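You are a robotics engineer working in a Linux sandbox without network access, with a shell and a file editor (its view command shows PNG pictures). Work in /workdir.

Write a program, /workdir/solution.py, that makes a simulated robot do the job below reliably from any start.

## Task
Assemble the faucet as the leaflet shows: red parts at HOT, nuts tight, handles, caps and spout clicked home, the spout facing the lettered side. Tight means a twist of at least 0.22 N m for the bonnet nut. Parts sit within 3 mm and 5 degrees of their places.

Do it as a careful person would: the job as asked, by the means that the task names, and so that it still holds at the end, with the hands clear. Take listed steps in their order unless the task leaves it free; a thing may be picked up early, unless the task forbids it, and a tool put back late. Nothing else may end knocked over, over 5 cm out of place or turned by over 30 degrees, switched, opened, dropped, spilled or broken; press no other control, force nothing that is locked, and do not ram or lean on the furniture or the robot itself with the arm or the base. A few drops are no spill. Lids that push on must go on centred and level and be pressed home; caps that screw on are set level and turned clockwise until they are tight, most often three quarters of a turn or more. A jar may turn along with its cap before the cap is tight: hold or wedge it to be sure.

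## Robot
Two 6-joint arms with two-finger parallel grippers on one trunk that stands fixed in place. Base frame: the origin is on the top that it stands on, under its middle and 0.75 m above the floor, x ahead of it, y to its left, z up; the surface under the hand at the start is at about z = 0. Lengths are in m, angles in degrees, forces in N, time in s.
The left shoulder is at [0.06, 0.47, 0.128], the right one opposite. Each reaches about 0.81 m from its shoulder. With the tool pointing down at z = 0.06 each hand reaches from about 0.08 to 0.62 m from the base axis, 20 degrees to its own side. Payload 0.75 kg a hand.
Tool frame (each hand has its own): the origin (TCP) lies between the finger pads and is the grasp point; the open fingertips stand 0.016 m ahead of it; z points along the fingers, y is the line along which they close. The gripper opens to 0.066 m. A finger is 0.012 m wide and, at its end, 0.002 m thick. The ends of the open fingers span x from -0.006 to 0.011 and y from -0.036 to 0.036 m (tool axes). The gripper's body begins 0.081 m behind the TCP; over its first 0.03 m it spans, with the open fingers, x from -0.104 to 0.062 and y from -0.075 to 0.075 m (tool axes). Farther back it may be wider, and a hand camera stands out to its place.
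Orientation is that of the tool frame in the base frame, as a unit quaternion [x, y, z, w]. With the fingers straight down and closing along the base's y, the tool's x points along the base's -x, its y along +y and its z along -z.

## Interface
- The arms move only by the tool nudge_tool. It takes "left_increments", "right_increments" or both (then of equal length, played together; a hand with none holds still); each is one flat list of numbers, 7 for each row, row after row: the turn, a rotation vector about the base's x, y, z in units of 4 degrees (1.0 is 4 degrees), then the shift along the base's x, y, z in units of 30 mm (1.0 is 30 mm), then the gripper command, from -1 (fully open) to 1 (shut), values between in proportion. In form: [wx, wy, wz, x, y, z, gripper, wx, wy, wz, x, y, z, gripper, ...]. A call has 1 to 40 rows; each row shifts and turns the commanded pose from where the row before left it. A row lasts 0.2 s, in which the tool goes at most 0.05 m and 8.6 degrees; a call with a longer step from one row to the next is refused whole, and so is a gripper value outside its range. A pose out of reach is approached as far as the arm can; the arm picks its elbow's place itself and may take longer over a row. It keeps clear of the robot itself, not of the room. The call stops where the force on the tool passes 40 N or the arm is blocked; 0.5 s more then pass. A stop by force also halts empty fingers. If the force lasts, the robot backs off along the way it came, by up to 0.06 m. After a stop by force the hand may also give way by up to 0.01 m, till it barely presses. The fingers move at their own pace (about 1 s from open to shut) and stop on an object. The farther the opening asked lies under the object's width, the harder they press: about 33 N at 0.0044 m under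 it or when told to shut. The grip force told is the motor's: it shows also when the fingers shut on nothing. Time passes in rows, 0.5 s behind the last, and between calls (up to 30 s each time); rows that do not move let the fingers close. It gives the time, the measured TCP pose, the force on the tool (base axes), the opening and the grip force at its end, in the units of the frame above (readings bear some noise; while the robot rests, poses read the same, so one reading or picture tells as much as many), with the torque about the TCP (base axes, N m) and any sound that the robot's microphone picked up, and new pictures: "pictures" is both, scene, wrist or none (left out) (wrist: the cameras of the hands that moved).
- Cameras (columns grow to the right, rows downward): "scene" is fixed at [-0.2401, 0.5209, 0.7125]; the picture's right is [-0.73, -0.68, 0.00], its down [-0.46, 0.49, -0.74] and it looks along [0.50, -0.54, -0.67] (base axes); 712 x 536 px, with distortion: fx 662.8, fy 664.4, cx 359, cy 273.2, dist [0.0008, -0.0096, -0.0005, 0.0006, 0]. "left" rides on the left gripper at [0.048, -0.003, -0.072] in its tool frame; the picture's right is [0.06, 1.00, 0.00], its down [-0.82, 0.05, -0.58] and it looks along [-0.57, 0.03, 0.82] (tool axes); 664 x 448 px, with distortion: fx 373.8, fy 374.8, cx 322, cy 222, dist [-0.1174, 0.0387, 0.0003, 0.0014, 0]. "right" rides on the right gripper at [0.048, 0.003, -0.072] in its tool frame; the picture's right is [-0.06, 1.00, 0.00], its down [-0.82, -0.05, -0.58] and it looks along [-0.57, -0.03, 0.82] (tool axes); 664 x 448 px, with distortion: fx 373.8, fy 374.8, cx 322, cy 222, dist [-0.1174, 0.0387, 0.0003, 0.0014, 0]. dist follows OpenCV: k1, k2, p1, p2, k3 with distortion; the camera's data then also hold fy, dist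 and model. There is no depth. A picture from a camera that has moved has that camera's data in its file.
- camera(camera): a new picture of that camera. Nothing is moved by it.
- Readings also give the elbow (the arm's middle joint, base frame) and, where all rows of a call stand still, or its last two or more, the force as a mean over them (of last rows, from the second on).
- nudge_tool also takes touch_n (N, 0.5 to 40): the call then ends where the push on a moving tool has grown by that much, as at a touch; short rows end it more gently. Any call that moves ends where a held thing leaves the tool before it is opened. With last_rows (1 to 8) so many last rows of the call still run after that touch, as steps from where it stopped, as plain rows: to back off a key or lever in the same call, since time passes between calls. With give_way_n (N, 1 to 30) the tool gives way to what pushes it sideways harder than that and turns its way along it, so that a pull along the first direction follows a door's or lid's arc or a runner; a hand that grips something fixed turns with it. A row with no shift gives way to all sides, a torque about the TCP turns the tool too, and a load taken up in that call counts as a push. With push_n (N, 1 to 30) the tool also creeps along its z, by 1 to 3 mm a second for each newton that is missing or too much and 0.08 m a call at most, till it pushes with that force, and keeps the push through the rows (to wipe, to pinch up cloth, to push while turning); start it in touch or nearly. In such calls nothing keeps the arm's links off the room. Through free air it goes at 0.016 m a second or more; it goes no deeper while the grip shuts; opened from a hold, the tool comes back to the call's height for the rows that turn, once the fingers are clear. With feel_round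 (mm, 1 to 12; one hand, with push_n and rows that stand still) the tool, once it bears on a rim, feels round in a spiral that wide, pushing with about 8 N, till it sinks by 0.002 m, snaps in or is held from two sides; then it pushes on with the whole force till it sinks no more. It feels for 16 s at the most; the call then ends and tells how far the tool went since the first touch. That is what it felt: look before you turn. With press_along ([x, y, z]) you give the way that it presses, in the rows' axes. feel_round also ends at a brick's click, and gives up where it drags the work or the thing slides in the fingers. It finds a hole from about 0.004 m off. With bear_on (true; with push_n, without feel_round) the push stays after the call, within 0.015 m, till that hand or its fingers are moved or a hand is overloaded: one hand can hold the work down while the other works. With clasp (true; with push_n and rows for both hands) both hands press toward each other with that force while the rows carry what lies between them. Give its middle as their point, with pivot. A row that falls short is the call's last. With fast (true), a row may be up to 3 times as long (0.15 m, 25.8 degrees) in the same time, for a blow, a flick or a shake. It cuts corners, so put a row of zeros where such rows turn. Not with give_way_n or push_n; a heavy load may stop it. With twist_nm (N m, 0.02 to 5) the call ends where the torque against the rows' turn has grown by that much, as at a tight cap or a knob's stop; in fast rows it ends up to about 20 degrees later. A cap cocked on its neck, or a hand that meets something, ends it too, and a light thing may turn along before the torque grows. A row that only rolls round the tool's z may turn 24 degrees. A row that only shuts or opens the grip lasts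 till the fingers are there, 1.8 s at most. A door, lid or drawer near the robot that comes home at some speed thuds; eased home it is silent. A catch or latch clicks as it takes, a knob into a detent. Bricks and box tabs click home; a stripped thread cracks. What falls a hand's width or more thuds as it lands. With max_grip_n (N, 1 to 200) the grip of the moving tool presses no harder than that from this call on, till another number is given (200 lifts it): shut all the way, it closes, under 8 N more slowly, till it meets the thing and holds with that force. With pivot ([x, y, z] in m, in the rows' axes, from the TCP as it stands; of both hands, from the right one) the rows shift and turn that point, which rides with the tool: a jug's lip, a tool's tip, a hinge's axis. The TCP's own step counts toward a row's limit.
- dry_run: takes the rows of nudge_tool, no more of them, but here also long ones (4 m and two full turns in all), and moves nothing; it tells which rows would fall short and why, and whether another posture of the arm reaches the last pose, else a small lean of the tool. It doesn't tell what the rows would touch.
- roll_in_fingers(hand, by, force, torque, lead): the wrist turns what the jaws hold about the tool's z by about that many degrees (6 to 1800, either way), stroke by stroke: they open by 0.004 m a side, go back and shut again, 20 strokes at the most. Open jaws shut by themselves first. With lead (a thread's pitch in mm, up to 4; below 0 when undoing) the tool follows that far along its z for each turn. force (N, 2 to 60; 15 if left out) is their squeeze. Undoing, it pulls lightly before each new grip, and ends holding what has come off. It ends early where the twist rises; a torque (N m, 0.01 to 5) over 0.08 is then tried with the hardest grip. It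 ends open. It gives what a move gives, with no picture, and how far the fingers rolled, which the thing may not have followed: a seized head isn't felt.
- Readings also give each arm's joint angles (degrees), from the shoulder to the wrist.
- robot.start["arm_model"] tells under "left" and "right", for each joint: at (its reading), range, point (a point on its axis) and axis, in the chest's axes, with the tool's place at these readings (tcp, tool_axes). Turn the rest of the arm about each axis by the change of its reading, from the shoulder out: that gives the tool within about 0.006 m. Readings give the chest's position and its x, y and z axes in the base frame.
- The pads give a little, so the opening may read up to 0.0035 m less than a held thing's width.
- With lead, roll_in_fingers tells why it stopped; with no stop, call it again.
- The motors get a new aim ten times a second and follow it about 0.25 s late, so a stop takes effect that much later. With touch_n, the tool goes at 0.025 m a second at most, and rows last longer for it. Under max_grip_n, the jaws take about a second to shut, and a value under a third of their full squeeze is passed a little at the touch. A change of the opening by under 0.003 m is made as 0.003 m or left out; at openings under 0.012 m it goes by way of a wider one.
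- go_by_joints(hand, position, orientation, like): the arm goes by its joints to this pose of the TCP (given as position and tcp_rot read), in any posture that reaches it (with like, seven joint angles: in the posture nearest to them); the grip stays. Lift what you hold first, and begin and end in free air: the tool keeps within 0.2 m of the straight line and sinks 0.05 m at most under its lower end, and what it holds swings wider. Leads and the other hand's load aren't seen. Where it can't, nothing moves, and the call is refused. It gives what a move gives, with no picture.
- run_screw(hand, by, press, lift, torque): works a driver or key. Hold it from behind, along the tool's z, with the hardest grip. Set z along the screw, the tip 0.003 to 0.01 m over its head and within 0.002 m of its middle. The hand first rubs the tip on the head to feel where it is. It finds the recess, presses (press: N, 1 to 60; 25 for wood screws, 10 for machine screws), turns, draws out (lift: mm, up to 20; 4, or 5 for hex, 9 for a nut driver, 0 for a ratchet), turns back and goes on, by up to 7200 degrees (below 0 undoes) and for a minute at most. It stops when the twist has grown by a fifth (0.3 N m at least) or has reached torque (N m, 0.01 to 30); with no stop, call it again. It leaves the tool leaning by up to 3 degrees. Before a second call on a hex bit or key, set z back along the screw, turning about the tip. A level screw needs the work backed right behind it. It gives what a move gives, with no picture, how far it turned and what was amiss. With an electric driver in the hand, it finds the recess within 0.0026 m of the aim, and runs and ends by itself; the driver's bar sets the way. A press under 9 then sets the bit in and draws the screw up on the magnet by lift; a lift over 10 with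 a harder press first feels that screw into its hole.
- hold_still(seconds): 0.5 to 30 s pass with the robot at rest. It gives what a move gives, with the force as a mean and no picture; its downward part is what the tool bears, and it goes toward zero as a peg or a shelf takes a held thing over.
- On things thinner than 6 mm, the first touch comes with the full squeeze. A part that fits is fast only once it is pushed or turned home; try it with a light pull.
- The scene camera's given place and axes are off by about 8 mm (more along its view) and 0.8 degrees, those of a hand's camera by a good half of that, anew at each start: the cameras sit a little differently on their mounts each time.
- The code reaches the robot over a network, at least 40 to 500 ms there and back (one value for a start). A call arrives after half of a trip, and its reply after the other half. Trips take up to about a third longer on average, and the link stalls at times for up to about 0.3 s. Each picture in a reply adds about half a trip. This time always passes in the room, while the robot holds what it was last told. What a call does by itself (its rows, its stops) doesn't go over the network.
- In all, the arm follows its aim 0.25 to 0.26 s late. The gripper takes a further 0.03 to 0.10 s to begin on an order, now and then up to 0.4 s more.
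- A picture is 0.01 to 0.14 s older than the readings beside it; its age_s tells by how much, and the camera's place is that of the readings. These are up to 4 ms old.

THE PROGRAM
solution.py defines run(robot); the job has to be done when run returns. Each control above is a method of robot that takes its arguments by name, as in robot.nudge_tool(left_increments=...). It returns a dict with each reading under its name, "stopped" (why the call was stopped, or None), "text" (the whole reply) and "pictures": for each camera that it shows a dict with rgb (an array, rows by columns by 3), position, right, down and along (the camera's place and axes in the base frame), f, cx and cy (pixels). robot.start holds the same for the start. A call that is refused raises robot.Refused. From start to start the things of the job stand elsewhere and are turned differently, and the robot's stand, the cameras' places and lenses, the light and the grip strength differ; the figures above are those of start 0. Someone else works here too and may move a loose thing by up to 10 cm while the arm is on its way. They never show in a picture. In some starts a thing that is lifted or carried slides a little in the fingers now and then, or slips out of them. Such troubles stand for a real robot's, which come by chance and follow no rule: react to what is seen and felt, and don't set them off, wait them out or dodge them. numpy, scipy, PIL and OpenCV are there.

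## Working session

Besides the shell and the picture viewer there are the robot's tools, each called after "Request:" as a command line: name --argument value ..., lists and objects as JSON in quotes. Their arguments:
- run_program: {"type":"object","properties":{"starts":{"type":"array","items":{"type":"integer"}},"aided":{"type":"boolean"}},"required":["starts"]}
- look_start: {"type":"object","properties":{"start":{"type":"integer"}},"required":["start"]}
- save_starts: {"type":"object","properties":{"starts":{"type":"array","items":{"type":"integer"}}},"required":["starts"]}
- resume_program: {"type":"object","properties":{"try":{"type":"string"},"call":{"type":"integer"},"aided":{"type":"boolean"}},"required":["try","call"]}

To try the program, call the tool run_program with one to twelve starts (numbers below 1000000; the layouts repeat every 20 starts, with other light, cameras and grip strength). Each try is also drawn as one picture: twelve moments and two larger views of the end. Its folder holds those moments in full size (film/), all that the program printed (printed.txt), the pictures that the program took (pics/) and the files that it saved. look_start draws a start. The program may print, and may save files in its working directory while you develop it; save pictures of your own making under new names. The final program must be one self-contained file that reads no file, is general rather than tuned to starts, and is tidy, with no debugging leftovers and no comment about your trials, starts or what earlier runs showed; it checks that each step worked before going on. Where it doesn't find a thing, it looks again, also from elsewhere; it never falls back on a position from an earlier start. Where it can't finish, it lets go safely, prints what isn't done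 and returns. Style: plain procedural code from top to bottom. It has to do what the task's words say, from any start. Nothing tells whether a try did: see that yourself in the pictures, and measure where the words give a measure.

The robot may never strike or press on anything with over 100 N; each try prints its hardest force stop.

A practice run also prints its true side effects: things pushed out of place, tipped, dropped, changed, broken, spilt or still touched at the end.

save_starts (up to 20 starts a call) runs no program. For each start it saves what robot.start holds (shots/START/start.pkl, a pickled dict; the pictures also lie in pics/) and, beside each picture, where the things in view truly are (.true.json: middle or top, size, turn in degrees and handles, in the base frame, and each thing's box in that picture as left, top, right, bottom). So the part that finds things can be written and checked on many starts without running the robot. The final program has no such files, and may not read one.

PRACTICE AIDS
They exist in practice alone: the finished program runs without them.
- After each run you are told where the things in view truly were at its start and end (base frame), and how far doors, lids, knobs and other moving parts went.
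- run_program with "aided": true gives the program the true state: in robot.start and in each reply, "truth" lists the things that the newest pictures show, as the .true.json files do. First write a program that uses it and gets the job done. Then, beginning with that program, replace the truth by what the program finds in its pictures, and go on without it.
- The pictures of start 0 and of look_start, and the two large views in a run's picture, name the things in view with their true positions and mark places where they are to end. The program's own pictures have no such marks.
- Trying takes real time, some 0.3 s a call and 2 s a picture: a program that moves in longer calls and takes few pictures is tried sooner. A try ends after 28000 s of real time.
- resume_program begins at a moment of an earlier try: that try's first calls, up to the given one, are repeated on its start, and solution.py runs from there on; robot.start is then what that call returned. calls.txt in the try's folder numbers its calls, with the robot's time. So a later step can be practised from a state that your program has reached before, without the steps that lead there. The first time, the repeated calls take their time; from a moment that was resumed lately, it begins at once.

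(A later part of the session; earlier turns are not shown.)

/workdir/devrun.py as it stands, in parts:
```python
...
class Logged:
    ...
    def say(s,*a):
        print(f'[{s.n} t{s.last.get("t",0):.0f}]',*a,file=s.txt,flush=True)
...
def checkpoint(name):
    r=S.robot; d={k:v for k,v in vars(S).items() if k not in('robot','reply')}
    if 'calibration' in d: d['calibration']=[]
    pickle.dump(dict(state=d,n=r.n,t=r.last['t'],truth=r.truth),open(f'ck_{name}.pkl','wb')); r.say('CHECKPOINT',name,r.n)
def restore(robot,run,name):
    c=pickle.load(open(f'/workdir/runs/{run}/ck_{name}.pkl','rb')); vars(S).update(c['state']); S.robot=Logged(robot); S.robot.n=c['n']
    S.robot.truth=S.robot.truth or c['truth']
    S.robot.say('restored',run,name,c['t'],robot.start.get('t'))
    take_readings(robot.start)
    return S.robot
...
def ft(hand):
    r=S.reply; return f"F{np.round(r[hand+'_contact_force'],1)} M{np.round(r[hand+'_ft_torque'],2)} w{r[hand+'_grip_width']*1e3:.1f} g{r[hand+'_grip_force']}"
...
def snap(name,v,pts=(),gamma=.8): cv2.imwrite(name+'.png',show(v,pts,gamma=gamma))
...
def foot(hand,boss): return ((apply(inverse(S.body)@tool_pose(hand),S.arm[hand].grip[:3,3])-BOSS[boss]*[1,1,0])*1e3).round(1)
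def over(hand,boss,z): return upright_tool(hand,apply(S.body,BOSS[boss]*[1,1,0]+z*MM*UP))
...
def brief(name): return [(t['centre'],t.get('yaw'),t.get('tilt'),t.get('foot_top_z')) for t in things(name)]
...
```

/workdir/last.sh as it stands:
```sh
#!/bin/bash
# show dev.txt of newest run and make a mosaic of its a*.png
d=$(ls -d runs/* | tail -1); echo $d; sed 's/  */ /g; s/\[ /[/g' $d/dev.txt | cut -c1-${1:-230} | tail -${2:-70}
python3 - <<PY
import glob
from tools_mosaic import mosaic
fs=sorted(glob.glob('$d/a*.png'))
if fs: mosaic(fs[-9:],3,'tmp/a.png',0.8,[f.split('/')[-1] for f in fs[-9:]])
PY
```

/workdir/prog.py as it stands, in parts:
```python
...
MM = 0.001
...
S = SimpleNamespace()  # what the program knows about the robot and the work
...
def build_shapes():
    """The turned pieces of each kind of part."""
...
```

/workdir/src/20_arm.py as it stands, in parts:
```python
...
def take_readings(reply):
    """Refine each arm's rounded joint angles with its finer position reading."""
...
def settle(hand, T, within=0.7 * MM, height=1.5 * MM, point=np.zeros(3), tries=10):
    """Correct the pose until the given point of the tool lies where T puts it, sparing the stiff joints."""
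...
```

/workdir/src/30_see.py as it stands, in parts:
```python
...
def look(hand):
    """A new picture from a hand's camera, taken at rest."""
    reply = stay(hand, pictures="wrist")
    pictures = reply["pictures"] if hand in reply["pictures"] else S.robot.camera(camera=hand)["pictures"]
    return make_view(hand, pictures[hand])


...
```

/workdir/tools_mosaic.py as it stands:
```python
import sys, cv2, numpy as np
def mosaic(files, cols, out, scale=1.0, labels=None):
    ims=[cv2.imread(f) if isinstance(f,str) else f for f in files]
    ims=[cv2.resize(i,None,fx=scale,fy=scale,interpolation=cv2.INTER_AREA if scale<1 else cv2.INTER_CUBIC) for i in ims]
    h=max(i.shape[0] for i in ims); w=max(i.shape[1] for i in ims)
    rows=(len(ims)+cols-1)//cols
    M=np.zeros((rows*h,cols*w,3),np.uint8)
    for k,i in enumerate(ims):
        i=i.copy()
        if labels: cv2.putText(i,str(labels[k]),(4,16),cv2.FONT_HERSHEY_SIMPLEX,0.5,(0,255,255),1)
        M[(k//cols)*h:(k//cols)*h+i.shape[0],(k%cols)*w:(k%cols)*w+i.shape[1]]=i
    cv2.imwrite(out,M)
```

```bash
cd /workdir && cat src/45_parts.py src/50_paths.py src/55_calib.py src/70_grasp.py
```

```text
# ---------------------------------------------------------------- the parts

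# A part's frame has its origin in the middle of its foot and z along its axis. Sizes are in mm.
TINT = {"red": (0, -0.95, -0.25), "blue": (0.1, 0, 1), "brass": (0, 0, -1), "chrome": ANY}
KNOB = [(4, 10), (3.7, 17), (6.1, 23.6), (5.9, 25.8), (2.9, 27.8)]
KNOB_HEIGHT = 12.3
SHAPES = {  # turned pieces: material, then (radius, height) from the foot up; a third number marks a crease
    "valve": [("paint", [(8.9, 0), (9.9, 0.9), (9.9, 21.8), (6.7, 21.8), (6.7, 35.8), (5.9, 36.6)]),
              ("brass", [(3.7, 36.6), (3.7, 53.1), (3.1, 53.8)])],
    "nut": [("brass", [(18.7, 0), (18.7, 15.3), (18.2, 16, 1)])],
    "bell": [("chrome", [(24.6, 0), (24.5, 2), (23.6, 3.5), (23.4, 23), (22.2, 26.8), (12.9, 35, 1)])],
    "sleeve": [("chrome", [(21.2, 0), (21.4, 3, 1), (20.2, 4), (20.2, 23, 1), (19.5, 24)])],
    "handle": [("chrome", [(10, 0), (10.2, 20.4, 1)]), ("brass", [(4.7, 20.4), (4.7, 25.2), (4, 26)])],
    "cap": [("paint", [(10.3, 0), (10.2, 10.6), (7.9, 12.4), (4, 13.7)])],
    "spout": [("chrome", [(18, 21.5), (18, 27, 1), (14, 31, 1), (8, 31), (8, 131)])]}
HOLES = {"nut": [(7.3, 16), (14.5, 0)], "bell": [(7.5, 35), (22, 0)], "sleeve": [(14.3, 24), (14.5, 0)],
         "cap": [(4.5, 0)]}  # radius and height of the dark openings
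STACKS = {"valve": [(10, 0, 22), (6.7, 22, 37), (4, 37, 54)], "nut": [(19, 0, 16)], "bell": [(24.5, 0, 35)],
          "sleeve": [(21, 0, 24)], "handle": [(28, 0, 26)], "cap": [(10.5, 0, 14)], "spout": [(18, 0, 31)]}
SPOUT = [50.0, 131.0, 119.0, 8.0]
AERATOR = [(10.5, 103.5), (10.5, 119.5)]


def spout_line():
    bend, top, outlet, _ = SPOUT
    a = np.radians(np.arange(0, 181, 15))
    return np.r_[[[0, 0, 0]], np.c_[bend - bend * np.cos(a), 0 * a, top + bend * np.sin(a)], [[2 * bend, 0, outlet]]] * MM


def new_part(kind, T, colour=None):
    return SimpleNamespace(kind=kind, colour=colour, pose=T, boss=None, hand=None)


def turned(T, material, profile, ends=True):
    """A solid of revolution about the z of pose T, with sample points on its rims and flanks."""
    rz = np.array([vertex[:2] for vertex in profile], float) * MM
    along = unit(np.diff(np.r_[[[0, rz[0, 1]]], rz, [[0, rz[-1, 1]]]], axis=0))
    normals = np.c_[along[:, 1], -along[:, 0]]
    rims, flanks = [np.zeros((0, 11))], [np.zeros((0, 5))]
    for i, (r, z) in enumerate(rz):
        (r1, z1), (r2, z2) = normals[i], normals[i + 1]
        if r1 * z2 - z1 * r2 > 0 and ends:
            a = np.linspace(0, 2 * np.pi, int(10 + 1.7 * r / MM), endpoint=False)
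            rims.append(np.c_[np.cos(a), np.sin(a), np.tile([r, z, r1, z1, r2, z2, len(profile[i]) > 2, i, 0], (len(a), 1))])
        if i and z - rz[i - 1, 1] > 1.5 * MM:
            count = int(np.ceil(np.linalg.norm(rz[i] - rz[i - 1]) / (3.5 * MM)))
            share = (np.arange(count)[:, None] + 0.5) / count
            flanks.append(np.c_[rz[i - 1] + share * (rz[i] - rz[i - 1]), np.tile(normals[i], (count, 1)), i - 1 + share])
    return SimpleNamespace(pose=T, back=inverse(T), material=material, rz=rz,
                           rims=np.concatenate(rims), flanks=np.concatenate(flanks))


def build_shapes():
    """The turned pieces of each kind of part."""
    shapes = {kind: [turned(np.eye(4), *piece) for piece in pieces] for kind, pieces in SHAPES.items()}
    for yaw in range(0, 360, 90):
        T = pose(KNOB_HEIGHT * MM * UP, spin(UP, yaw) @ spin([0, 1, 0], 90))
        shapes["handle"].append(turned(T, "chrome", KNOB))
    shapes["spout"].append(turned(pose([2 * SPOUT[0] * MM, 0, 0]), "chrome", AERATOR))
    line = spout_line()[1:]
    for a, b in zip(line, line[1:]):
        profile = [(SPOUT[3], 0), (SPOUT[3], np.linalg.norm(b - a) / MM)]
        shapes["spout"].append(turned(pose(a, swing(UP, b - a)), "chrome", profile, ends=False))
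    return shapes


def piece_edges(piece, eye, colour):
    """Outline and creases of a turned piece as seen from the eye, all in the piece's frame."""
    c, s, r, z, r1, z1, r2, z2, crease = piece.rims.T[:9]
    out, up = c * eye[0] + s * eye[1] - r, eye[2] - z
    first, second = r1 * out + z1 * up > 0, r2 * out + z2 * up > 0
    rims = np.c_[r * c, r * s, z, -s, c, 0 * c, (r1 + r2) * c, (r1 + r2) * s, z1 + z2, np.outer(first != second, colour)]
    edges = [rims[(first != second) | (first & (crease > 0))]]
    r, z, nr, nz = piece.flanks.T[:4]
    cosine = (r - nz * (eye[2] - z) / nr) / (np.hypot(eye[0], eye[1]) + 1e-9)
    r, z, nr, nz, cosine = (x[np.abs(cosine) < 0.95] for x in (r, z, nr, nz, cosine))
    for side in (1, -1):
        a = np.arctan2(eye[1], eye[0]) + side * np.arccos(cosine)
        c, s = np.cos(a), np.sin(a)
        edges.append(np.c_[r * c, r * s, z, -nz * c, -nz * s, nr, nr * c, nr * s, nz, np.tile(colour, (len(r), 1))])
    return np.concatenate(edges)


def part_edges(kind, colour, eye):
    """The edges of a part that show from the eye, both in the part's frame."""
    edges = []
    for piece in S.shapes[kind]:
        tint = TINT[colour if piece.material == "paint" else piece.material]
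        edges.append(carried(piece.pose, piece_edges(piece, apply(piece.back, eye), tint)))
    for radius, height in HOLES.get(kind, []):
        if unit(eye - height * MM * UP)[2] * (1 if height else -1) > 0.2:
            edges.append(ring_edge(height * MM * UP, radius * MM, int(10 + 1.7 * radius), (0.8, 0, 0)))
    edges = np.concatenate(edges)
    rays = edges[:, None, :3] + unit(eye - edges[:, :3])[:, None] * (np.geomspace(1.5, 45, 14) * MM)[:, None]
    hidden = np.zeros(len(edges), bool)
    for piece in S.shapes[kind][:6]:
        x, y, z = apply(piece.back, rays).T
        hidden |= (np.hypot(x, y) < np.interp(z, piece.rz[:, 1], piece.rz[:, 0], 0, 0) - 0.3 * MM).any(0)
    return edges[~hidden]


def match_part(view, part, reach):
    """The part's edges found in the view, with their points in the part's frame."""
    back = inverse(part.pose)
    edges = part_edges(part.kind, part.colour, apply(back, view.camera[:3, 3]))
    match = match_edges(view, carried(part.pose, edges), reach)
    match.points = apply(back, match.points)
    return match


def fit_part(part, views, reaches, doubt):
    """Move the part onto its edges in the views; doubt is how far it may shift and turn, in base axes."""
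    start, stiffness = part.pose, np.asarray(doubt, float) ** -2
    for reach in reaches:
        matches = [match_part(view, part, reach) for view in views]
        for _ in range(3):
            H, g = np.diag(stiffness), stiffness * difference(start, part.pose)
            good = 0
            for view, match in zip(views, matches):
                points = apply(part.pose, match.points)
                r, d, w = misfit(view, match, points, max(0.7, reach / 4))
                J = np.c_[d, np.cross(points - part.pose[:3, 3], d)]
                H, g, good = H + 0.3 * J.T * w @ J, g + 0.3 * J.T * w @ r, good + (match.weight * (np.abs(r) < 1)).sum()
            part.pose = nudged(part.pose, -np.linalg.solve(H, g))
    return good / max(sum(match.tried for match in matches), 1)


# ---------------------------------------------------------------- clearance and routes

FINGER_BALLS = np.array([[-2, 1, 13, 3], [7, 1, 13, 3], [-3, 3, 4, 4], [3, 3, 4, 4], [9, 3, 4, 4], [-6, 6, -7, 7],
                         [11, 6, -7, 7], [-10, 11, -22, 10], [14, 11, -22, 10], [-13, 16, -40, 13],
                         [16, 16, -40, 13], [1, 16, -58, 18]]) * MM  # x, y beyond the pad, z, radius
PALM_BALLS = np.array([[x, y, -82, 19] for x in (-13, 9) for y in (-61, -37, -12, 12, 37, 61)]
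                      + [[x, y, z, 21] for x, z in ((-97, -112), (-75, -118)) for y in (-9, 9)]
                      + [[50, 0, -78, 15], [-45, 0, -115, 24], [-12, 0, -112, 28], [0, 0, -150, 40],
                         [0, 0, -195, 38]]) * MM


def solid(T, half, corner=0.0):
    """A box with these half sizes whose upright corners are rounded."""
    return np.r_[T[:3, :3].ravel(), T[:3, 3], half, corner]


def rod(a, b, radius):
    a, b = np.asarray(a, float), np.asarray(b, float)
    return solid(pose((a + b) / 2, swing(UP, b - a)), [radius, radius, np.linalg.norm(b - a) / 2], radius)


def gaps(solids, balls):
    """Distance of each ball from the nearest solid."""
    R, corner = solids[:, :9].reshape(-1, 3, 3), solids[:, 15]
    local = np.abs(balls[:, :3] @ R - solids[:, None, 9:12] @ R) - solids[:, None, 12:15]
    x, y, z = local[..., 0] + corner[:, None], local[..., 1] + corner[:, None], local[..., 2]
    flat = np.hypot(np.maximum(x, 0), np.maximum(y, 0)) + np.minimum(np.maximum(x, y), 0) - corner[:, None]
    return (np.hypot(np.maximum(flat, 0), np.maximum(z, 0)) + np.minimum(np.maximum(flat, z), 0)).min(0) - balls[:, 3]


def part_solids(part):
    solids = [rod(*apply(part.pose, np.outer([low, high], UP) * MM), radius * MM) for radius, low, high in STACKS[part.kind]]
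    if part.kind == "spout":
        line = apply(part.pose, spout_line())
        solids += [rod(a, b, 11 * MM) for a, b in zip(line, line[1:])]
    return solids


def part_balls(kind):
    if kind == "spout":
        line = spout_line()
        return np.array([[*p, 0.015] for a, b in zip(line, line[1:]) for p in np.linspace(a, b, 5)])
    return np.array([[0, 0, (low + high) / 2, np.hypot(radius, (high - low) / 2)] for radius, low, high in STACKS[kind]]) * MM


def obstacles(hand=None, without=()):
    """Solids for all that stands on the table, and for the other arm if a hand is named."""
    solids = [solid(S.body @ pose(BLOCK[2] / 2 * UP), BLOCK * [1, 1, 0.5]),
              solid(S.body @ pose(PLATE / 2 * UP), [0.029, 0.132, PLATE / 2], 0.027),
              rod([0, 0, 0], [0, 0, 0.09], 0.05), rod([0, 0, 0], [0, 0, 0.6], 0.03)]
    solids += [rod(*apply(S.body, [mouth * [1, 1, 0], mouth]), 0.0145) for mouth in BOSS.values()]
    for name, arm in S.arm.items():
        foot = arm.points[0] * [1, 1, 0]
        solids += [rod(foot, foot + 0.02 * UP, 0.105), rod(foot, foot + 0.15 * UP, 0.07)]
        if hand not in (None, name):
            T, joints, _ = forward(name, arm.q + arm.error[:6])
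            solids += [rod(joints[1], joints[2], 0.05), rod(joints[2], joints[4], 0.05),
                       solid(T @ pose([-0.025, 0, -0.11]), [0.095, 0.08, 0.13], 0.04)]
    for part in S.parts:
        if part.hand is None and not any(part is other for other in without):
            solids += part_solids(part)
    return np.array(solids + S.scenery)


def hand_balls(opening):
    fingers = FINGER_BALLS + [0, opening / 2, 0, 0]
    return np.r_[fingers, fingers * [1, -1, 1, 1], PALM_BALLS]


def moved_balls(T, balls):
    return np.c_[apply(T, balls[:, :3]), balls[:, 3]]


def elbow_room(hand, q):
    """How much farther the elbow may lean out behind its shoulder, where a wall may be."""
    arm = S.arm[hand]
    return 0.075 - SIDE[hand] * (forward(hand, q)[1][2, 1] - arm.points[1, 1])


def clearance(hand, path, solids):
    """The least distance of the arm, and of what it holds, from the solids and the table along a path."""
    arm = S.arm[hand]
    own = hand_balls(max(arm.width, 0.0))
    if arm.held is not None:
        own = np.r_[own, moved_balls(arm.grip, part_balls(arm.held.kind))]
    least = np.inf
    for q in path:
        T, joints, _ = forward(hand, q + arm.error[:6])
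        balls = np.r_[moved_balls(T, own), np.c_[np.linspace(joints[2], joints[4], 7), [0.045] * 7]]
        least = min(least, gaps(solids, balls).min(), (balls[:, 2] - balls[:, 3]).min() - 0.008, elbow_room(hand, q) + 0.02)
    return least


def raised(hand, q, height):
    """Joint readings with the tool lifted to this height, drawn in as far as the reach requires."""
    T = tool_pose(hand, q)
    if height < T[2, 3] + 0.01:
        return q
    T = shifted(T, (height - T[2, 3]) * UP)
    out = T[:3, 3] - 0.2 * T[:3, 2] - S.arm[hand].points[1]
    excess = np.hypot(*out[:2]) - np.sqrt(max(0.585 ** 2 - out[2] ** 2, 0.01))
    high = posture(hand, shifted(T, -max(excess, 0.0) * unit(out * [1, 1, 0])))
    return q if high is None or np.abs(high - q).max() > np.pi / 2 else high


def route(hand, goal):
    """A path of joint readings to the goal that keeps clear of everything; None if there is none."""
    arm, solids = S.arm[hand], obstacles(hand)
    wanted = min(0.025, clearance(hand, [arm.q, goal], solids) - 0.002)
    best, most = None, min(wanted, 0.006) - 1e-6
    for height in (0.0, 0.1, 0.14, 0.18, 0.22, 0.26, 0.3):
        first, last = raised(hand, arm.q, height), raised(hand, goal, height)
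        for stops in ([first, last], [first, rest_posture(hand), last])[:1 + (height > 0.25)]:
            path = []
            for a, b in zip([arm.q] + stops, stops + [goal]):
                if np.abs(a - b).max() > 1e-6:
                    path += swept(hand, a, b) + [b]
            room = clearance(hand, path, solids)
            if room >= wanted:
                return path[:-1]
            if room > most:
                best, most = path[:-1], room
    return best


def travel(hand, T, **options):
    """Bring the tool to T through free air."""
    goal = posture(hand, T)
    path = None if goal is None else route(hand, goal)
    if path is None:
        raise GiveUp("the %s arm has no free way" % hand)
    reply = play(hand, path, **options) if path else S.reply
    if path and reply["stopped"]:
        raise GiveUp("the %s arm was stopped: %s" % (hand, reply["stopped"]))
    return reply


def rest_pose(hand):
    return pose([0.33, 0.35 * SIDE[hand], 0.3], facing(0))


def rest_posture(hand):
    return posture(hand, rest_pose(hand))


def park(hand):
    if np.linalg.norm(tool_pose(hand)[:3, 3] - rest_pose(hand)[:3, 3]) > 0.04:
        travel(hand, rest_pose(hand))


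def view_pose(hand, target, yaw, pitch, distance, off=20.0):
    """Tool pose from which the camera sees the target that far away, off degrees from the fingers' line."""
    R = facing(yaw, pitch)
    return pose(target - R @ (S.arm[hand].mount[:3, 3] + distance * spin([0, -1, 0], off)[:, 2]), R)


def free_posture(hand, T, solids, room=0.02):
    """Joint readings for T if the arm has that much room there, else None."""
    q = posture(hand, T)
    return q if q is not None and clearance(hand, [q], solids) >= room else None


# ---------------------------------------------------------------- getting to know the robot and the table

def calibrate():
    """Find the body and work out each arm's joint offsets and camera mount from views of it."""
    for hand in HANDS:
        park(hand)
    for hand in HANDS:
        calibrate_fingers(look(hand))
        for x, y in ((0.25, 0.07), (0.33, 0.07), (0.18, 0.07), (0.25, 0.2), (0.35, 0.2)):
            T = view_pose(hand, np.array([x, y * SIDE[hand], 0.04]), 0, 0, 0.29, 14)
            if posture(hand, T) is not None:
                travel(hand, T)
                if calibrate_body(look(hand)):
                    break
        else:
            raise GiveUp("the %s camera does not find the faucet body" % hand)
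        S.scenery = [solid(S.body @ pose([x, y, 0.1]), half) for x, y, half in (
            (0, 0.4, [0.4, 0.2, 0.1]), (0, -0.4, [0.4, 0.2, 0.1]), (0.38, 0, [0.2, 0.4, 0.17]))]
        for yaw, pitch, distance in ((-60, -15, 0.21), (-35, 15, 0.18), (35, 15, 0.18), (60, -15, 0.21), (-140, 0, 0.2)):
            for along, lean in ((0.07, 0), (0.1, 0), (0.1, 10), (0.1, -10)):
                T = view_pose(hand, apply(S.body, [-0.01, along * SIDE[hand], 0.05]), yaw * SIDE[hand], pitch + lean, distance)
                if free_posture(hand, T, obstacles(hand), 0.01) is not None:
                    travel(hand, T)
                    calibrate_body(look(hand))
                    break
        park(hand)
    refine_calibration()


def begin(robot):
    S.robot = robot
    S.arm = {hand: load_arm(robot.start, hand) for hand in HANDS}
    S.calibration, S.body, S.body_seen, S.mounted = [], pose([0.3, 0, 0]), False, {name: [] for name in BOSS}
    S.shapes = build_shapes()
    S.parts, S.scenery = [], [solid(pose([0.5, 0, 0.1]), [0.4, 0.7, 0.1])]
    take_readings(robot.start)


# ---------------------------------------------------------------- taking parts

PINCH = np.array([2.0, 0.0, 11.0]) * MM  # the point between the fingertips that meets the part's axis
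HOLD = {"valve": (29.5, 13.4), "nut": (8.0, 37.4), "bell": (13.0, 47.0), "sleeve": (12.0, 40.4),
        "handle": (11.0, 23.0), "cap": (7.0, 20.5)}  # where along its axis a part is held, and its width there


def grip_of(kind, yaw, pitch=0.0):
    """The part's pose in the tool's frame when the tool faces it at this yaw and pitch."""
    return pose(PINCH) @ inverse(pose(HOLD[kind][0] * MM * UP, facing(yaw, pitch)))


def backed(T, distance):
    """Tool pose T drawn back along the fingers."""
    return T @ pose(-distance * UP)


def hide_held(view, hand):
    """A copy of the view in which what the hand holds counts as covered."""
    arm = S.arm[hand]
    eye = apply(inverse(view.tool @ arm.grip), view.camera[:3, 3])
    pixels = project(view, apply(view.tool @ arm.grip, part_edges(arm.held.kind, arm.held.colour, eye)[:, :3]))
    hull = [cv2.convexHull(np.clip(pixels, -2000, 2000).astype(np.int32))]
    view = SimpleNamespace(**vars(view))
    view.covered = cv2.polylines(cv2.fillPoly(view.covered.copy(), hull, 255), hull, True, 255, 9)
    return view


def see_held(hand, view):
    """Measure how the held part sits in the fingers; gives the share of its edges that match."""
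    arm = S.arm[hand]
    inner = SimpleNamespace(**vars(view))
    inner.camera = camera_mount(hand)
    part = new_part(arm.held.kind, arm.grip, arm.held.colour)
    share = fit_part(part, [inner], (14, 9, 5, 3, 3), [3 * MM, 0.3 * MM, 0.7 * MM, 0.02, 0.06, 0.05])
    arm.grip = part.pose
    return share
```

```bash
cd /workdir && cat devrun.py solution.py offline.py; ls runs
```

```text
"""dev harness: logging wrapper + checkpoints"""
import sys,os,pickle,time,copy,traceback
sys.path.insert(0,'/workdir')
import numpy as np
import prog as P
from prog import *
np.set_printoptions(precision=2,suppress=True,linewidth=170)
class Logged:
    def __init__(s,robot):
        s.robot=robot; s.start=robot.start; s.Refused=robot.Refused; s.n=0; s.truth=robot.start.get('truth'); s.tag=''
        os.makedirs('rec',exist_ok=True); s.f=open('log.pkl','wb'); s.txt=open('dev.txt','w'); s.last=robot.start; s.all={}
        s.rec('start',{},robot.start)
    def say(s,*a):
        print(f'[{s.n} t{s.last.get("t",0):.0f}]',*a,file=s.txt,flush=True)
    def rec(s,name,kw,r):
        d={k:v for k,v in r.items() if k!='pictures'}; d.update(call=name,kw=kw,n=s.n,tag=s.tag)
        if 't' in r: s.last=r
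        if r.get('truth'): s.truth=r['truth']
        if r.get('pictures'):
            extra={}
            if hasattr(S,'arm'): extra=dict(errors={h:a.error.copy() for h,a in S.arm.items()},body=getattr(S,'body',None))
            base=d if 't' in r else dict({k:v for k,v in s.last.items() if k!='pictures'},**d)
            pickle.dump(dict(base,pictures=r['pictures'],**extra),open(f'rec/{s.n:04d}.pkl','wb'))
        pickle.dump(d,s.f); s.f.flush()
        if name!='start' and (r.get('stopped') or any(w in r.get('text','') for w in ('click','thud','crack','sound'))):
            s.say('   >>',name,r.get('stopped'),[l for l in r['text'].split('\n') if not l.startswith(('left_','right_','chest','t:'))])
    def __getattr__(s,name):
        f=getattr(s.robot,name)
        def call(**kw):
            r=f(**kw); s.n+=1; s.rec(name,kw,r); return r
        return call
def checkpoint(name):
    r=S.robot; d={k:v for k,v in vars(S).items() if k not in('robot','reply')}
    if 'calibration' in d: d['calibration']=[]
    pickle.dump(dict(state=d,n=r.n,t=r.last['t'],truth=r.truth),open(f'ck_{name}.pkl','wb')); r.say('CHECKPOINT',name,r.n)
def restore(robot,run,name):
    c=pickle.load(open(f'/workdir/runs/{run}/ck_{name}.pkl','rb')); vars(S).update(c['state']); S.robot=Logged(robot); S.robot.n=c['n']
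    S.robot.truth=S.robot.truth or c['truth']
    S.robot.say('restored',run,name,c['t'],robot.start.get('t'))
    take_readings(robot.start)
    return S.robot
def things(name,r=None):
    return [t for t in (r or S.robot.truth) if t['name']==name]
def calib_str():
    return ' | '.join(f"{h[0]} {np.degrees(a.error[:6]).round(1)} {(a.error[6:9]*1e3).round(1)} {np.degrees(a.error[9:]).round(1)}" for h,a in S.arm.items())+f" body {(S.body[:2,3]*1e3).round(1)} {heading(S.body[:3,0]):.2f}"
def err(hand,T):
    d=difference(T,tool_pose(hand)); return np.r_[d[:3]*1e3,np.degrees(d[3:])].round(2)
def readlog(run):
    out=[]
    with open(f'/workdir/runs/{run}/log.pkl','rb') as f:
        while True:
            try: out.append(pickle.load(f))
            except EOFError: return out
KIND={'hot valve':('valve','red'),'cold valve':('valve','blue'),'bonnet nut':('nut',None),'bell cover':('bell',None),'spout sleeve':('sleeve',None),'cross handle':('handle',None),'hot index cap':('cap','red'),'cold index cap':('cap','blue'),'gooseneck spout':('spout',None)}
def gauge(truth):
    """transform taking true base coords to calibrated coords, from the body"""
    b=things('faucet body',truth)[0]; return S.body@inverse(pose([*b['centre'][:2],0],spin(UP,b['yaw']+90)))
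def truth_parts(truth,G=np.eye(4)):
    out=[]
    for t in truth:
        if t['name'] in KIND and 'size' in t:
            k,c=KIND[t['name']]; c0=np.array(t['centre'])
            if k=='spout':
                R=spin(UP,t['yaw']-90); T=pose(c0-R@[0.0465,0,0.095],R)
            else:
                R=spin(UP,t['yaw'])@spin([0,1,0],t['tilt']); T=pose(c0-R[:,2]*t['size'][2]/2,R)
            p=new_part(k,G@T,c); p.truth=t; p.centre=apply(G,c0); out.append(p)
    return out
def truth_leaflet(truth):
    L=things('faucet leaflet',truth)
    if not L: return [solid(S.body@pose([0.38,0,0.1]),[0.2,0.33,0.17])]
    L=L[0]; F=pose([*L['centre'][:2],0],spin(UP,L['yaw']+90))@pose([-0.0965,0,0],spin([0,1,0],17))
    return [solid(F@pose([0.05,0,0.14]),[0.05,0.21,0.14])]
def ft(hand):
    r=S.reply; return f"F{np.round(r[hand+'_contact_force'],1)} M{np.round(r[hand+'_ft_torque'],2)} w{r[hand+'_grip_width']*1e3:.1f} g{r[hand+'_grip_force']}"
def dpose(A,B):
    d=difference(A,B); return np.r_[d[:3]*1e3,np.degrees(d[3:])].round(2)
def find(kind,colour=None,k=0): return [p for p in S.parts if p.kind==kind and p.colour==colour][k]
def quickpick(hand,part,yaw,opening=None):
    say=S.robot.say; arm=S.arm[hand]
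    def tool():
        R=part.pose[:3,:3]; y=yaw-heading(R[:,0])
        if part.kind=='handle': y=45+90*round((y-45)/90)
        return part.pose@inverse(grip_of(part.kind,y))
    arm.opening=opening or min(OPEN,(HOLD[part.kind][1]+22)*MM)
    travel(hand,backed(tool(),0.05)); v=look(hand); T0=part.pose
    s=fit_part(part,[v],(20,14,9,5,3,3),[.01,.01,.0005,.003,.003,.1]); say('pick',part.kind,round(s,2),dpose(T0,part.pose))
    T=tool(); glide(hand,backed(T,0.02)); settle(hand,backed(T,0.02),1.5*MM,4*MM); glide(hand,backed(T,0.002),0.008); n=S.robot.n; settle(hand,T,1*MM,1*MM); say(' at',S.robot.n-n,err(hand,T),ft(hand))
    set_fingers(hand,0); say(' shut',err(hand,T),ft(hand))
    arm.held=part; part.hand=hand; G=inverse(tool_pose(hand))@part.pose; G[1,3]=0; arm.grip=G
    glide(hand,shifted(T,0.05*UP)); v=look(hand); s=see_held(hand,v); say(' held',round(s,2),dpose(G,arm.grip),ft(hand))
def snap(name,v,pts=(),gamma=.8): cv2.imwrite(name+'.png',show(v,pts,gamma=gamma))
def show(v,pts=(),gamma=1):
    im=(255*cv2.cvtColor(v.lab,cv2.COLOR_Lab2BGR).clip(0,1)**gamma).astype(np.uint8)
    for k,Q in enumerate(pts):
        for u,w in Q:
            if abs(u)<3000 and abs(w)<3000: cv2.circle(im,(int(round(u)),int(round(w))),1,((0,255,0),(255,0,255),(255,255,0))[k%3],-1)
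    return im[::-1,::-1].copy()
def outline(v,kind,colour,T): return project(v,apply(T,part_edges(kind,colour,apply(inverse(T),v.camera[:3,3]))[:,:3]))
def held_outline(v,hand):
    a=S.arm[hand]; return outline(v,a.held.kind,a.held.colour,v.tool@a.grip)
def body_outline(v): return project(v,apply(S.body,body_edges(apply(inverse(S.body),v.camera[:3,3]))[:,:3]))
def upright_tool(hand,point):
    """tool pose putting held part's foot at point, upright, same yaw"""
    R=(tool_pose(hand)@S.arm[hand].grip)[:3,:3]; return pose(point,swing(R[:,2],UP)@R)@inverse(S.arm[hand].grip)
def foot(hand,boss): return ((apply(inverse(S.body)@tool_pose(hand),S.arm[hand].grip[:3,3])-BOSS[boss]*[1,1,0])*1e3).round(1)
def over(hand,boss,z): return upright_tool(hand,apply(S.body,BOSS[boss]*[1,1,0]+z*MM*UP))
def release(hand,extra=0.016,lift=0.05):
    arm=S.arm[hand]; part=arm.held; part.pose=tool_pose(hand)@arm.grip
    relax(hand); set_fingers(hand,min(OPEN,arm.width+extra)); arm.held=None; part.hand=None
    glide(hand,shifted(tool_pose(hand),lift*UP))
def brief(name): return [(t['centre'],t.get('yaw'),t.get('tilt'),t.get('foot_top_z')) for t in things(name)]
def lower(hand,boss,z0,z1,step=2,fmax=12):
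    for z in np.arange(z0,z1-.1,-step):
        glide(hand,over(hand,boss,z),0.003,contact=True); S.robot.say('  z',z,foot(hand,boss),ft(hand))
        if S.reply['stopped'] or felt(hand)[2]>fmax: break
import sys; sys.path.insert(0,'/workdir')
from devrun import *
def run(robot):
    r=restore(robot,'007_start0','valve'); S.shapes=build_shapes(); say=r.say
    hand='left'; arm=S.arm[hand]
    p=find('valve','red'); p.pose=S.body@pose(BOSS['hot']*[1,1,0]+0.056*UP)
    part=find('nut',None,1); quickpick(hand,part,0)
    v=look(hand); snap('a1',v,[held_outline(v,hand)])
    travel(hand,over(hand,'hot',135)); v=look(hand); snap('a2',v,[held_outline(v,hand),outline(v,'valve','red',p.pose)])
    glide(hand,over(hand,'hot',90),0.008); settle(hand,over(hand,'hot',88),0.5*MM,1.5*MM,arm.grip[:3,3]); say(foot(hand,'hot'))
    lower(hand,'hot',84,56)
    relax(hand); say(foot(hand,'hot'),ft(hand)); v=look(hand); snap('a3',v,[held_outline(v,hand)]); say(brief('bonnet nut'),brief('hot valve')); checkpoint('nutset')
    for k in range(8):
        rep=r.roll_in_fingers(hand=hand,by=120,force=20,torque=0.3,lead=2); take_readings(rep); arm.lead*=0; arm.opening=arm.width
        say(foot(hand,'hot'),ft(hand),[l for l in rep['text'].split('\n') if not l.startswith(('left_','right_','chest','t:','left joints'))])
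        v=look(hand); say(brief('bonnet nut'),brief('hot valve'),brief('faucet body'))
        if rep['stopped']: break
    snap('a4',v)
import pickle,glob,numpy as np,cv2,time
import prog as P
from prog import *
from tools_mosaic import mosaic
np.set_printoptions(precision=2,suppress=True,linewidth=170)
def recs(run): return [dict(pickle.load(open(f,'rb')),file=f) for f in sorted(glob.glob(f'/workdir/runs/{run}/rec/*.pkl'))]
def init(start):
    S.arm={h:load_arm(start,h) for h in HANDS}; take_readings(start); S.calibration=[]; S.body=np.eye(4); S.body_seen=False; S.mounted={k:[] for k in BOSS}
def viewof(d,h=None):
    h=h or [k for k in d['pictures'] if k!='scene'][0]
    take_readings(d); v=make_view(h,d['pictures'][h]); v.rgb=d['pictures'][h]['rgb']; return v
def show(v,pts=(),scale=1,box=None,cols=((0,255,0),(0,0,255),(255,0,255),(255,255,0)),gamma=1):
    rgb=v.rgb if hasattr(v,'rgb') else (cv2.cvtColor(v.lab,cv2.COLOR_Lab2RGB)*255).astype(np.uint8)
    im=(255*(rgb[...,::-1]/255.)**gamma).astype(np.uint8); x0=y0=0
    if box is not None:
        x0,y0=int(box[0]-box[2]),int(box[1]-box[2]); im=cv2.warpAffine(im,np.float32([[1,0,-x0],[0,1,-y0]]),(2*int(box[2]),2*int(box[2])))
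    im=cv2.resize(im,None,fx=scale,fy=scale,interpolation=cv2.INTER_CUBIC)
    for k,Q in enumerate(pts):
        for u,w in Q:
            if abs(u)<3000 and abs(w)<3000: cv2.circle(im,(int(round((u-x0+.5)*scale-.5)),int(round((w-y0+.5)*scale-.5))),1,cols[k%len(cols)],-1)
    return im[::-1,::-1].copy()
def calib_str():
    return ' | '.join(f"{h[0]} {np.degrees(a.error[:6]).round(1)} {(a.error[6:9]*1e3).round(1)} {np.degrees(a.error[9:]).round(1)}" for h,a in S.arm.items())+f" body {(S.body[:2,3]*1e3).round(1)} {heading(S.body[:3,0]):.2f}"
from devrun import truth_parts, things, readlog, KIND
def loadrun(run):
    R=recs(run); init(R[0]); S.parts=[]; S.scenery=[]; S.shapes=build_shapes()
    return R
def view(d,h=None):
    for k in HANDS: S.arm[k].error=d['errors'][k].copy()
    S.body=d['body']
    v=viewof(d,h); v.n=d['n']; v.tag=d['tag']; return v
def crop(v,c,size,out=260,pts=(),gamma=.8):
    px=project(v,c); dist=np.linalg.norm(c-v.camera[:3,3]); r=max(8,int(size/dist*374/2))
    return cv2.resize(show(v,pts,out/(2*r),(px[0],px[1],r),gamma=gamma),(out,out))
def outline_px(v,p):
    e=part_edges(p.kind,p.colour,apply(inverse(p.pose),v.camera[:3,3])); return project(v,apply(p.pose,e[:,:3]))
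def side(v,p,x=(-32,32),z=(-6,60),k=7,gamma=.8):
    """rectified side view on the plane through the axis, mm grid"""
    ax=p.pose[:3,2]; u=unit(np.cross(ax,v.camera[:3,3]-p.pose[:3,3]))
    X,Z=np.meshgrid(np.arange(x[0],x[1],1/k),np.arange(z[1],z[0],-1/k))
    px=project(v,p.pose[:3,3]+(X[...,None]*u+Z[...,None]*ax)*MM); g=px.astype(np.float32)
    im=cv2.remap(v.rgb[...,::-1].copy(),g[...,0],g[...,1],cv2.INTER_CUBIC); im=(255*(im/255.)**gamma).astype(np.uint8)
    for a in range(-200,201,5):
        for b in range(-200,301,5): cv2.circle(im,(int((a-x[0])*k),int((z[1]-b)*k)),2 if a%10==0 and b%10==0 else 1,(0,255,0) if a and b else (0,0,255),-1)
    return im
002_start0
003_start0
003_start11
003_start2
003_start6
004_start0
004_start11
005_start0
005_start11
006_start0
006_start6
007_start0
008_start0
009_start0
```

View /workdir/start0/pics/000_scene.png

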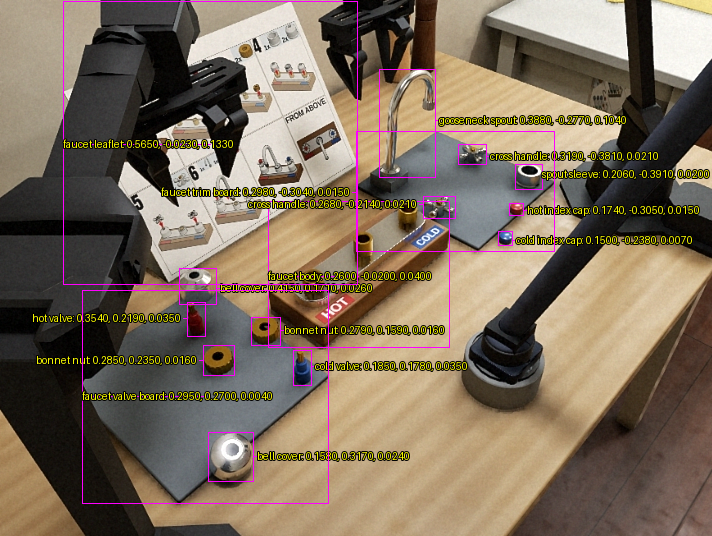

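```bash
cd /workdir && cat runs/009_start0/dev.txt | cut -c1-400 | tail -24; ls pics tmp | head -120; python3 -c "
import json
for t in json.load(open('shots/0/pics/000_scene.true.json')): print(t)" 2>&1 | cut -c1-330 | head -30
```

```text
[96 t147]   z 72.0 [-0.3  0.1 72.6] F[-1.3  0.1  0.9] M[0.11 0.08 0.  ] w36.9 g33.7
[97 t148]   z 70.0 [-0.2 -0.  71.8] F[-0.8  1.4  1.5] M[ 0.11  0.09 -0.01] w36.9 g33.4
[98 t148]   z 68.0 [-0.4  0.4 68.6] F[-1.8  0.2  6.5] M[0.16 0.01 0.01] w37.0 g32.9
[99 t149]   z 66.0 [-0.4  0.5 68.6] F[-1.4  1.6 10.1] M[ 0.37 -0.01  0.04] w37.0 g32.4
[100 t150]   z 64.0 [-0.3  0.4 68.5] F[-1.7  3.  15.4] M[0.24 0.23 0.01] w37.0 g33.1
[101 t151] [-0.3  0.4 68.6] F[ 0.5 -0.3 -1.8] M[ 0.08 -0.05  0.03] w37.0 g33.0
[102 t152] [([0.279, 0.159, 0.016], 32.0, 0, [0.008, 0.024]), ([0.26, 0.082, 0.078], -23.0, 0, [0.07, 0.086])] [([0.26, 0.081, 0.083], -68.0, 0, [0.056, 0.11])]
[102 t152] CHECKPOINT nutset 102
[103 t160] [ 0.2 -1.9 64.7] F[ 0.5 -1.7  1. ] M[ 0.1   0.07 -0.01] w57.4 g0.0 ['fingers rolled: 120.0', 'strokes: 2']
[104 t161] [([0.279, 0.159, 0.016], 32.0, 0, [0.008, 0.024]), ([0.26, 0.082, 0.077], -143.0, 0, [0.069, 0.085])] [([0.26, 0.081, 0.083], -68.0, 0, [0.056, 0.11])] [([0.26, -0.02, 0.04], -90.0, 0, [0.0, 0.08])]
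[105 t178] [ 0.3  0.1 66.2] F[-0.5  1.2 -0.5] M[-0.02  0.    0.04] w57.3 g0.2 ['fingers rolled: 120.0', 'strokes: 3']
[106 t179] [([0.279, 0.159, 0.016], 32.0, 0, [0.008, 0.024]), ([0.261, 0.082, 0.077], 103.0, 0, [0.069, 0.085])] [([0.261, 0.081, 0.083], -68.0, 0, [0.056, 0.11])] [([0.26, -0.02, 0.04], -90.0, 0, [0.0, 0.08])]
[107 t196] [ 0.1  1.3 65.5] F[ 1.  -0.9 -0.1] M[-0.06 -0.07 -0.01] w57.0 g0.1 ['fingers rolled: 120.0', 'strokes: 3']
[108 t197] [([0.279, 0.159, 0.016], 32.0, 0, [0.008, 0.024]), ([0.261, 0.082, 0.076], -15.0, 0, [0.068, 0.084])] [([0.261, 0.081, 0.083], -68.0, 0, [0.056, 0.11])] [([0.26, -0.02, 0.04], -90.0, 0, [0.0, 0.08])]
[109 t214] [ 0.1  1.5 65.4] F[-0.2  0.6 -0.4] M[-0.06 -0.05  0.03] w56.2 g0.2 ['fingers rolled: 120.0', 'strokes: 3']
[110 t215] [([0.279, 0.159, 0.016], 32.0, 0, [0.008, 0.024]), ([0.261, 0.082, 0.076], -134.0, 0, [0.068, 0.084])] [([0.261, 0.081, 0.083], -68.0, 0, [0.056, 0.11])] [([0.26, -0.02, 0.04], -90.0, 0, [0.0, 0.08])]
[111 t231] [ 0.2  1.5 65.1] F[-0.5 -1.2 -0.2] M[ 0.04 -0.08  0.02] w56.5 g0.0 ['fingers rolled: 120.0', 'strokes: 3']
[112 t232] [([0.279, 0.159, 0.016], 32.0, 0, [0.008, 0.024]), ([0.261, 0.082, 0.075], 111.0, 0, [0.067, 0.083])] [([0.261, 0.081, 0.083], -68.0, 0, [0.056, 0.11])] [([0.26, -0.02, 0.04], -90.0, 0, [0.0, 0.08])]
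[113 t249] [ 0.   2.4 64.1] F[ 0.7 -1.8  1. ] M[ 0.08  0.04 -0.01] w57.4 g0.0 ['fingers rolled: 120.0', 'strokes: 3']
[114 t250] [([0.279, 0.159, 0.016], 32.0, 0, [0.008, 0.024]), ([0.261, 0.082, 0.075], -7.0, 0, [0.067, 0.083])] [([0.261, 0.081, 0.083], -68.0, 0, [0.056, 0.11])] [([0.26, -0.02, 0.04], -90.0, 0, [0.0, 0.08])]
[115 t267] [ 0.4  1.7 63.9] F[ 0.3 -1.4  0.2] M[ 0.07  0.03 -0.02] w56.8 g0.1 ['fingers rolled: 120.0', 'strokes: 3']
[116 t268] [([0.279, 0.159, 0.016], 32.0, 0, [0.008, 0.024]), ([0.261, 0.082, 0.074], -126.0, 0, [0.066, 0.082])] [([0.261, 0.081, 0.083], -68.0, 0, [0.056, 0.11])] [([0.26, -0.02, 0.04], -90.0, 0, [0.0, 0.08])]
[117 t285] [ 1.1  2.2 63.9] F[-0.7 -0.1  0. ] M[-0.03 -0.01  0.01] w56.3 g0.0 ['fingers rolled: 120.0', 'strokes: 3']
[118 t286] [([0.279, 0.159, 0.016], 32.0, 0, [0.008, 0.024]), ([0.261, 0.082, 0.074], 115.0, 0, [0.066, 0.082])] [([0.261, 0.081, 0.083], -68.0, 0, [0.056, 0.11])] [([0.26, -0.02, 0.04], -90.0, 0, [0.0, 0.08])]
pics:

tmp:
G.pkl
G2.pkl
a.png
b.png
c.png
cal.pkl
sc0.png
sc12.png
sc18.png
sc6.png
t.py
views.pkl
views2.pkl
time_s
things
```

```bash
cd /workdir && cat > solution.py <<'EOF'
import sys; sys.path.insert(0,'/workdir')
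from devrun import *
def short(rep): return [l for l in rep['text'].split('\n') if not l.startswith(('left_','right_','chest','t:','left joints'))]
def run(robot):
    r=restore(robot,'009_start0','nutset'); r.n=118; S.shapes=build_shapes(); say=r.say
    hand='left'; arm=S.arm[hand]; arm.lead*=0; arm.opening=arm.width
    settle(hand,over(hand,'hot',66),0.6*MM,1*MM,arm.grip[:3,3]); say(foot(hand,'hot'))
    for k in range(8):
        rep=r.roll_in_fingers(hand=hand,by=180,force=20,torque=0.3,lead=1.5); take_readings(rep); arm.lead*=0; arm.opening=arm.width
        say(foot(hand,'hot'),ft(hand),short(rep))
        v=look(hand); say(brief('bonnet nut')[1:],brief('hot valve'),brief('faucet body'))
        if rep['stopped'] or rep['fingers rolled']<170: break
    say(rep['text'])
    snap('a4',v); checkpoint('tight')
EOF
```

```text
(no output)
```

Request:
resume_program --try "009_start0" --call 118 --aided true

```text
start 0: the program ran to its end; ended at 321 s after 9 calls; force stops 0; side effects: none; picture: runs/010_start0/film.png
truly, at the start (base frame, m): faucet body middle [0.26, -0.02, 0.04], turned -90.0 degrees; hot valve middle [0.354, 0.219, 0.035], turned -68.0 degrees; bell cover middle [0.415, 0.171, 0.026], turned -165.0 degrees; cold valve middle [0.185, 0.178, 0.035], turned 103.0 degrees; bell cover middle [0.158, 0.317, 0.024], turned -9.0 degrees; spout sleeve middle [0.206, -0.391, 0.02], turned -83.0 degrees; bonnet nut middle [0.279, 0.159, 0.016], turned 32.0 degrees; cross handle middle [0.268, -0.214, 0.021], turned 102.0 degrees; hot index cap middle [0.174, -0.305, 0.015], turned -168.0 degrees; bonnet nut middle [0.285, 0.235, 0.016], turned -23.0 degrees; cross handle middle [0.319, -0.381, 0.021], turned -112.0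 degrees; cold index cap middle [0.15, -0.238, 0.007], turned 45.0 degrees; gooseneck spout middle [0.388, -0.277, 0.104], turned 1.0 degrees; faucet valve board middle [0.295, 0.27, 0.004], turned -90.0 degrees; faucet leaflet middle [0.565, -0.023, 0.133], turned -90.0 degrees; faucet trim board middle [0.298, -0.304, 0.015], turned -89.0 degrees
truly, at the end (base frame, m): faucet body middle [0.26, -0.02, 0.04], turned -90.0 degrees; hot valve middle [0.261, 0.081, 0.083], turned -68.0 degrees; bell cover middle [0.415, 0.171, 0.026], turned -165.0 degrees; cold valve middle [0.185, 0.178, 0.035], turned 103.0 degrees; bell cover middle [0.158, 0.317, 0.024], turned -9.0 degrees; spout sleeve middle [0.206, -0.391, 0.02], turned -83.0 degrees; bonnet nut middle [0.279, 0.159, 0.016], turned 32.0 degrees; cross handle middle [0.268, -0.214, 0.021], turned 102.0 degrees; hot index cap middle [0.174, -0.305, 0.015], turned -168.0 degrees; bonnet nut middle [0.261, 0.082, 0.073], turned -58.0 degrees; cross handle middle [0.319, -0.381, 0.021], turned -112.0 degrees; cold index cap middle [0.15, -0.238, 0.007], turned 45.0 degrees; gooseneck spout middle [0.388, -0.277, 0.104], turned 1.0 degrees; faucet valve board middle [0.295, 0.27, 0.004], turned -90.0 degrees; faucet trim board middle [0.298, -0.304, 0.015], turned -89.0 degrees; faucet leaflet middle [0.565, -0.023, 0.133], turned -90.0 degrees
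```

```bash
cd /workdir && ./last.sh 420
```

```text
runs/010_start0
[102 t286] restored 009_start0 nutset 152.1 285.9
[125 t292] [-0.5 0.2 65.8]
[126 t320] >> roll_in_fingers the twist at the wrist rose to the torque asked for ['fingers rolled: 140.0', 'strokes: 4', 'stopped: the twist at the wrist rose to the torque asked for']
[126 t320] [0.2 2.9 66.9] F[0. -0.9 0.3] M[0.08 0.02 -0.03] w57.0 g0.0 ['fingers rolled: 140.0', 'strokes: 4', 'stopped: the twist at the wrist rose to the torque asked for']
[127 t321] [([0.261, 0.082, 0.073], -58.0, 0, [0.065, 0.081])] [([0.261, 0.081, 0.083], -68.0, 0, [0.056, 0.11])] [([0.26, -0.02, 0.04], -90.0, 0, [0.0, 0.08])]
[127 t321] t: 319.9
left_position: [0.261, 0.0792, 0.0864]
left_tcp_rot: [0.732, 0.681, 0.022, 0.004]
left_contact_force: [0.0, -0.9, 0.3]
left_mean force: [0.94, -1.38, 0.64]
left_ft_torque: [0.08, 0.02, -0.03]
left_grip_width: 0.057
left_grip_force: 0.0
left_joint angles: [63.9, 20.0, 0.0, 90.2, -2.7, 70.1, -29.3]
left_elbow: [0.1299, 0.327, 0.3901]
right_position: [0.3289, -0.3498, 0.2986]
right_tcp_rot: [0.015, 0.999, -0.03, 0.003]
right_contact_force: [0.4, -0.2, -1.2]
right_mean force: [-0.13, 0.09, -0.27]
right_ft_torque: [-0.02, -0.03, 0.01]
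right_grip_width: 0.066
right_grip_force: 0.1
right_joint angles: [26.2, -10.2, 0.0, 87.8, -3.2, 103.6, 27.2]
right_elbow: [0.065, -0.4671, 0.434]
chest position: [-0.0001, 0.0001, 0.128]
chest axes: [[1.0, 0.0, 0.0], [0.0, 1.0, 0.0], [0.0, 0.0, 1.0]]
fingers rolled: 140.0
strokes: 4
stopped: the twist at the wrist rose to the torque asked for
[127 t321] CHECKPOINT tight 127
```

```bash
cd /workdir && cat >> devrun.py <<'EOF'
def short(rep): return [l for l in rep['text'].split('\n') if not l.startswith(('left_','right_','chest','t:','left joints'))]
EOF
cat > solution.py <<'EOF'
import sys; sys.path.insert(0,'/workdir')
from devrun import *
def run(robot):
    r=restore(robot,'010_start0','tight'); S.shapes=build_shapes(); say=r.say
    hand='left'; arm=S.arm[hand]; arm.lead*=0; arm.opening=arm.width
    for tq in (0.3,0.3,0.4,0.5,0.65,0.8,1.0,1.3,1.7):
        settle(hand,over(hand,'hot',65.5),0.8*MM,1*MM,arm.grip[:3,3]); 
        rep=r.roll_in_fingers(hand=hand,by=60,force=20,torque=tq,lead=1.5); take_readings(rep); arm.lead*=0; arm.opening=arm.width
        say(tq,foot(hand,'hot'),ft(hand),short(rep))
        v=look(hand); say(brief('bonnet nut')[1:],brief('hot valve'),brief('faucet body'))
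EOF
```

```text
(no output)
```

Request:
resume_program --try "010_start0" --call 127 --aided true

```text
start 0: the program ran to its end; ended at 479 s after 69 calls; force stops 0; side effects: none; picture: runs/011_start0/film.png
truly, at the start (base frame, m): faucet body middle [0.26, -0.02, 0.04], turned -90.0 degrees; hot valve middle [0.354, 0.219, 0.035], turned -68.0 degrees; bell cover middle [0.415, 0.171, 0.026], turned -165.0 degrees; cold valve middle [0.185, 0.178, 0.035], turned 103.0 degrees; bell cover middle [0.158, 0.317, 0.024], turned -9.0 degrees; spout sleeve middle [0.206, -0.391, 0.02], turned -83.0 degrees; bonnet nut middle [0.279, 0.159, 0.016], turned 32.0 degrees; cross handle middle [0.268, -0.214, 0.021], turned 102.0 degrees; hot index cap middle [0.174, -0.305, 0.015], turned -168.0 degrees; bonnet nut middle [0.285, 0.235, 0.016], turned -23.0 degrees; cross handle middle [0.319, -0.381, 0.021], turned -112.0 degrees; cold index cap middle [0.15, -0.238, 0.007], turned 45.0 degrees; gooseneck spout middle [0.388, -0.277, 0.104], turned 1.0 degrees; faucet valve board middle [0.295, 0.27, 0.004], turned -90.0 degrees; faucet leaflet middle [0.565, -0.023, 0.133], turned -90.0 degrees; faucet trim board middle [0.298, -0.304, 0.015], turned -89.0 degrees
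truly, at the end (base frame, m): faucet body middle [0.246, -0.01, 0.04], turned -82.0 degrees; hot valve middle [0.232, 0.09, 0.083], turned -61.0 degrees; bell cover middle [0.415, 0.171, 0.026], turned -165.0 degrees; cold valve middle [0.185, 0.178, 0.035], turned 103.0 degrees; bell cover middle [0.158, 0.317, 0.024], turned -9.0 degrees; spout sleeve middle [0.206, -0.391, 0.02], turned -83.0 degrees; bonnet nut middle [0.279, 0.159, 0.016], turned 32.0 degrees; cross handle middle [0.268, -0.214, 0.021], turned 102.0 degrees; hot index cap middle [0.174, -0.305, 0.015], turned -168.0 degrees; bonnet nut middle [0.232, 0.091, 0.073], turned -54.0 degrees; cross handle middle [0.319, -0.381, 0.021], turned -112.0 degrees; cold index cap middle [0.15, -0.238, 0.007], turned 45.0 degrees; gooseneck spout middle [0.388, -0.277, 0.104], turned 1.0 degrees; faucet valve board middle [0.295, 0.27, 0.004], turned -90.0 degrees; faucet trim board middle [0.298, -0.304, 0.015], turned -89.0 degrees; faucet leaflet middle [0.565, -0.023, 0.133], turned -90.0 degrees
```

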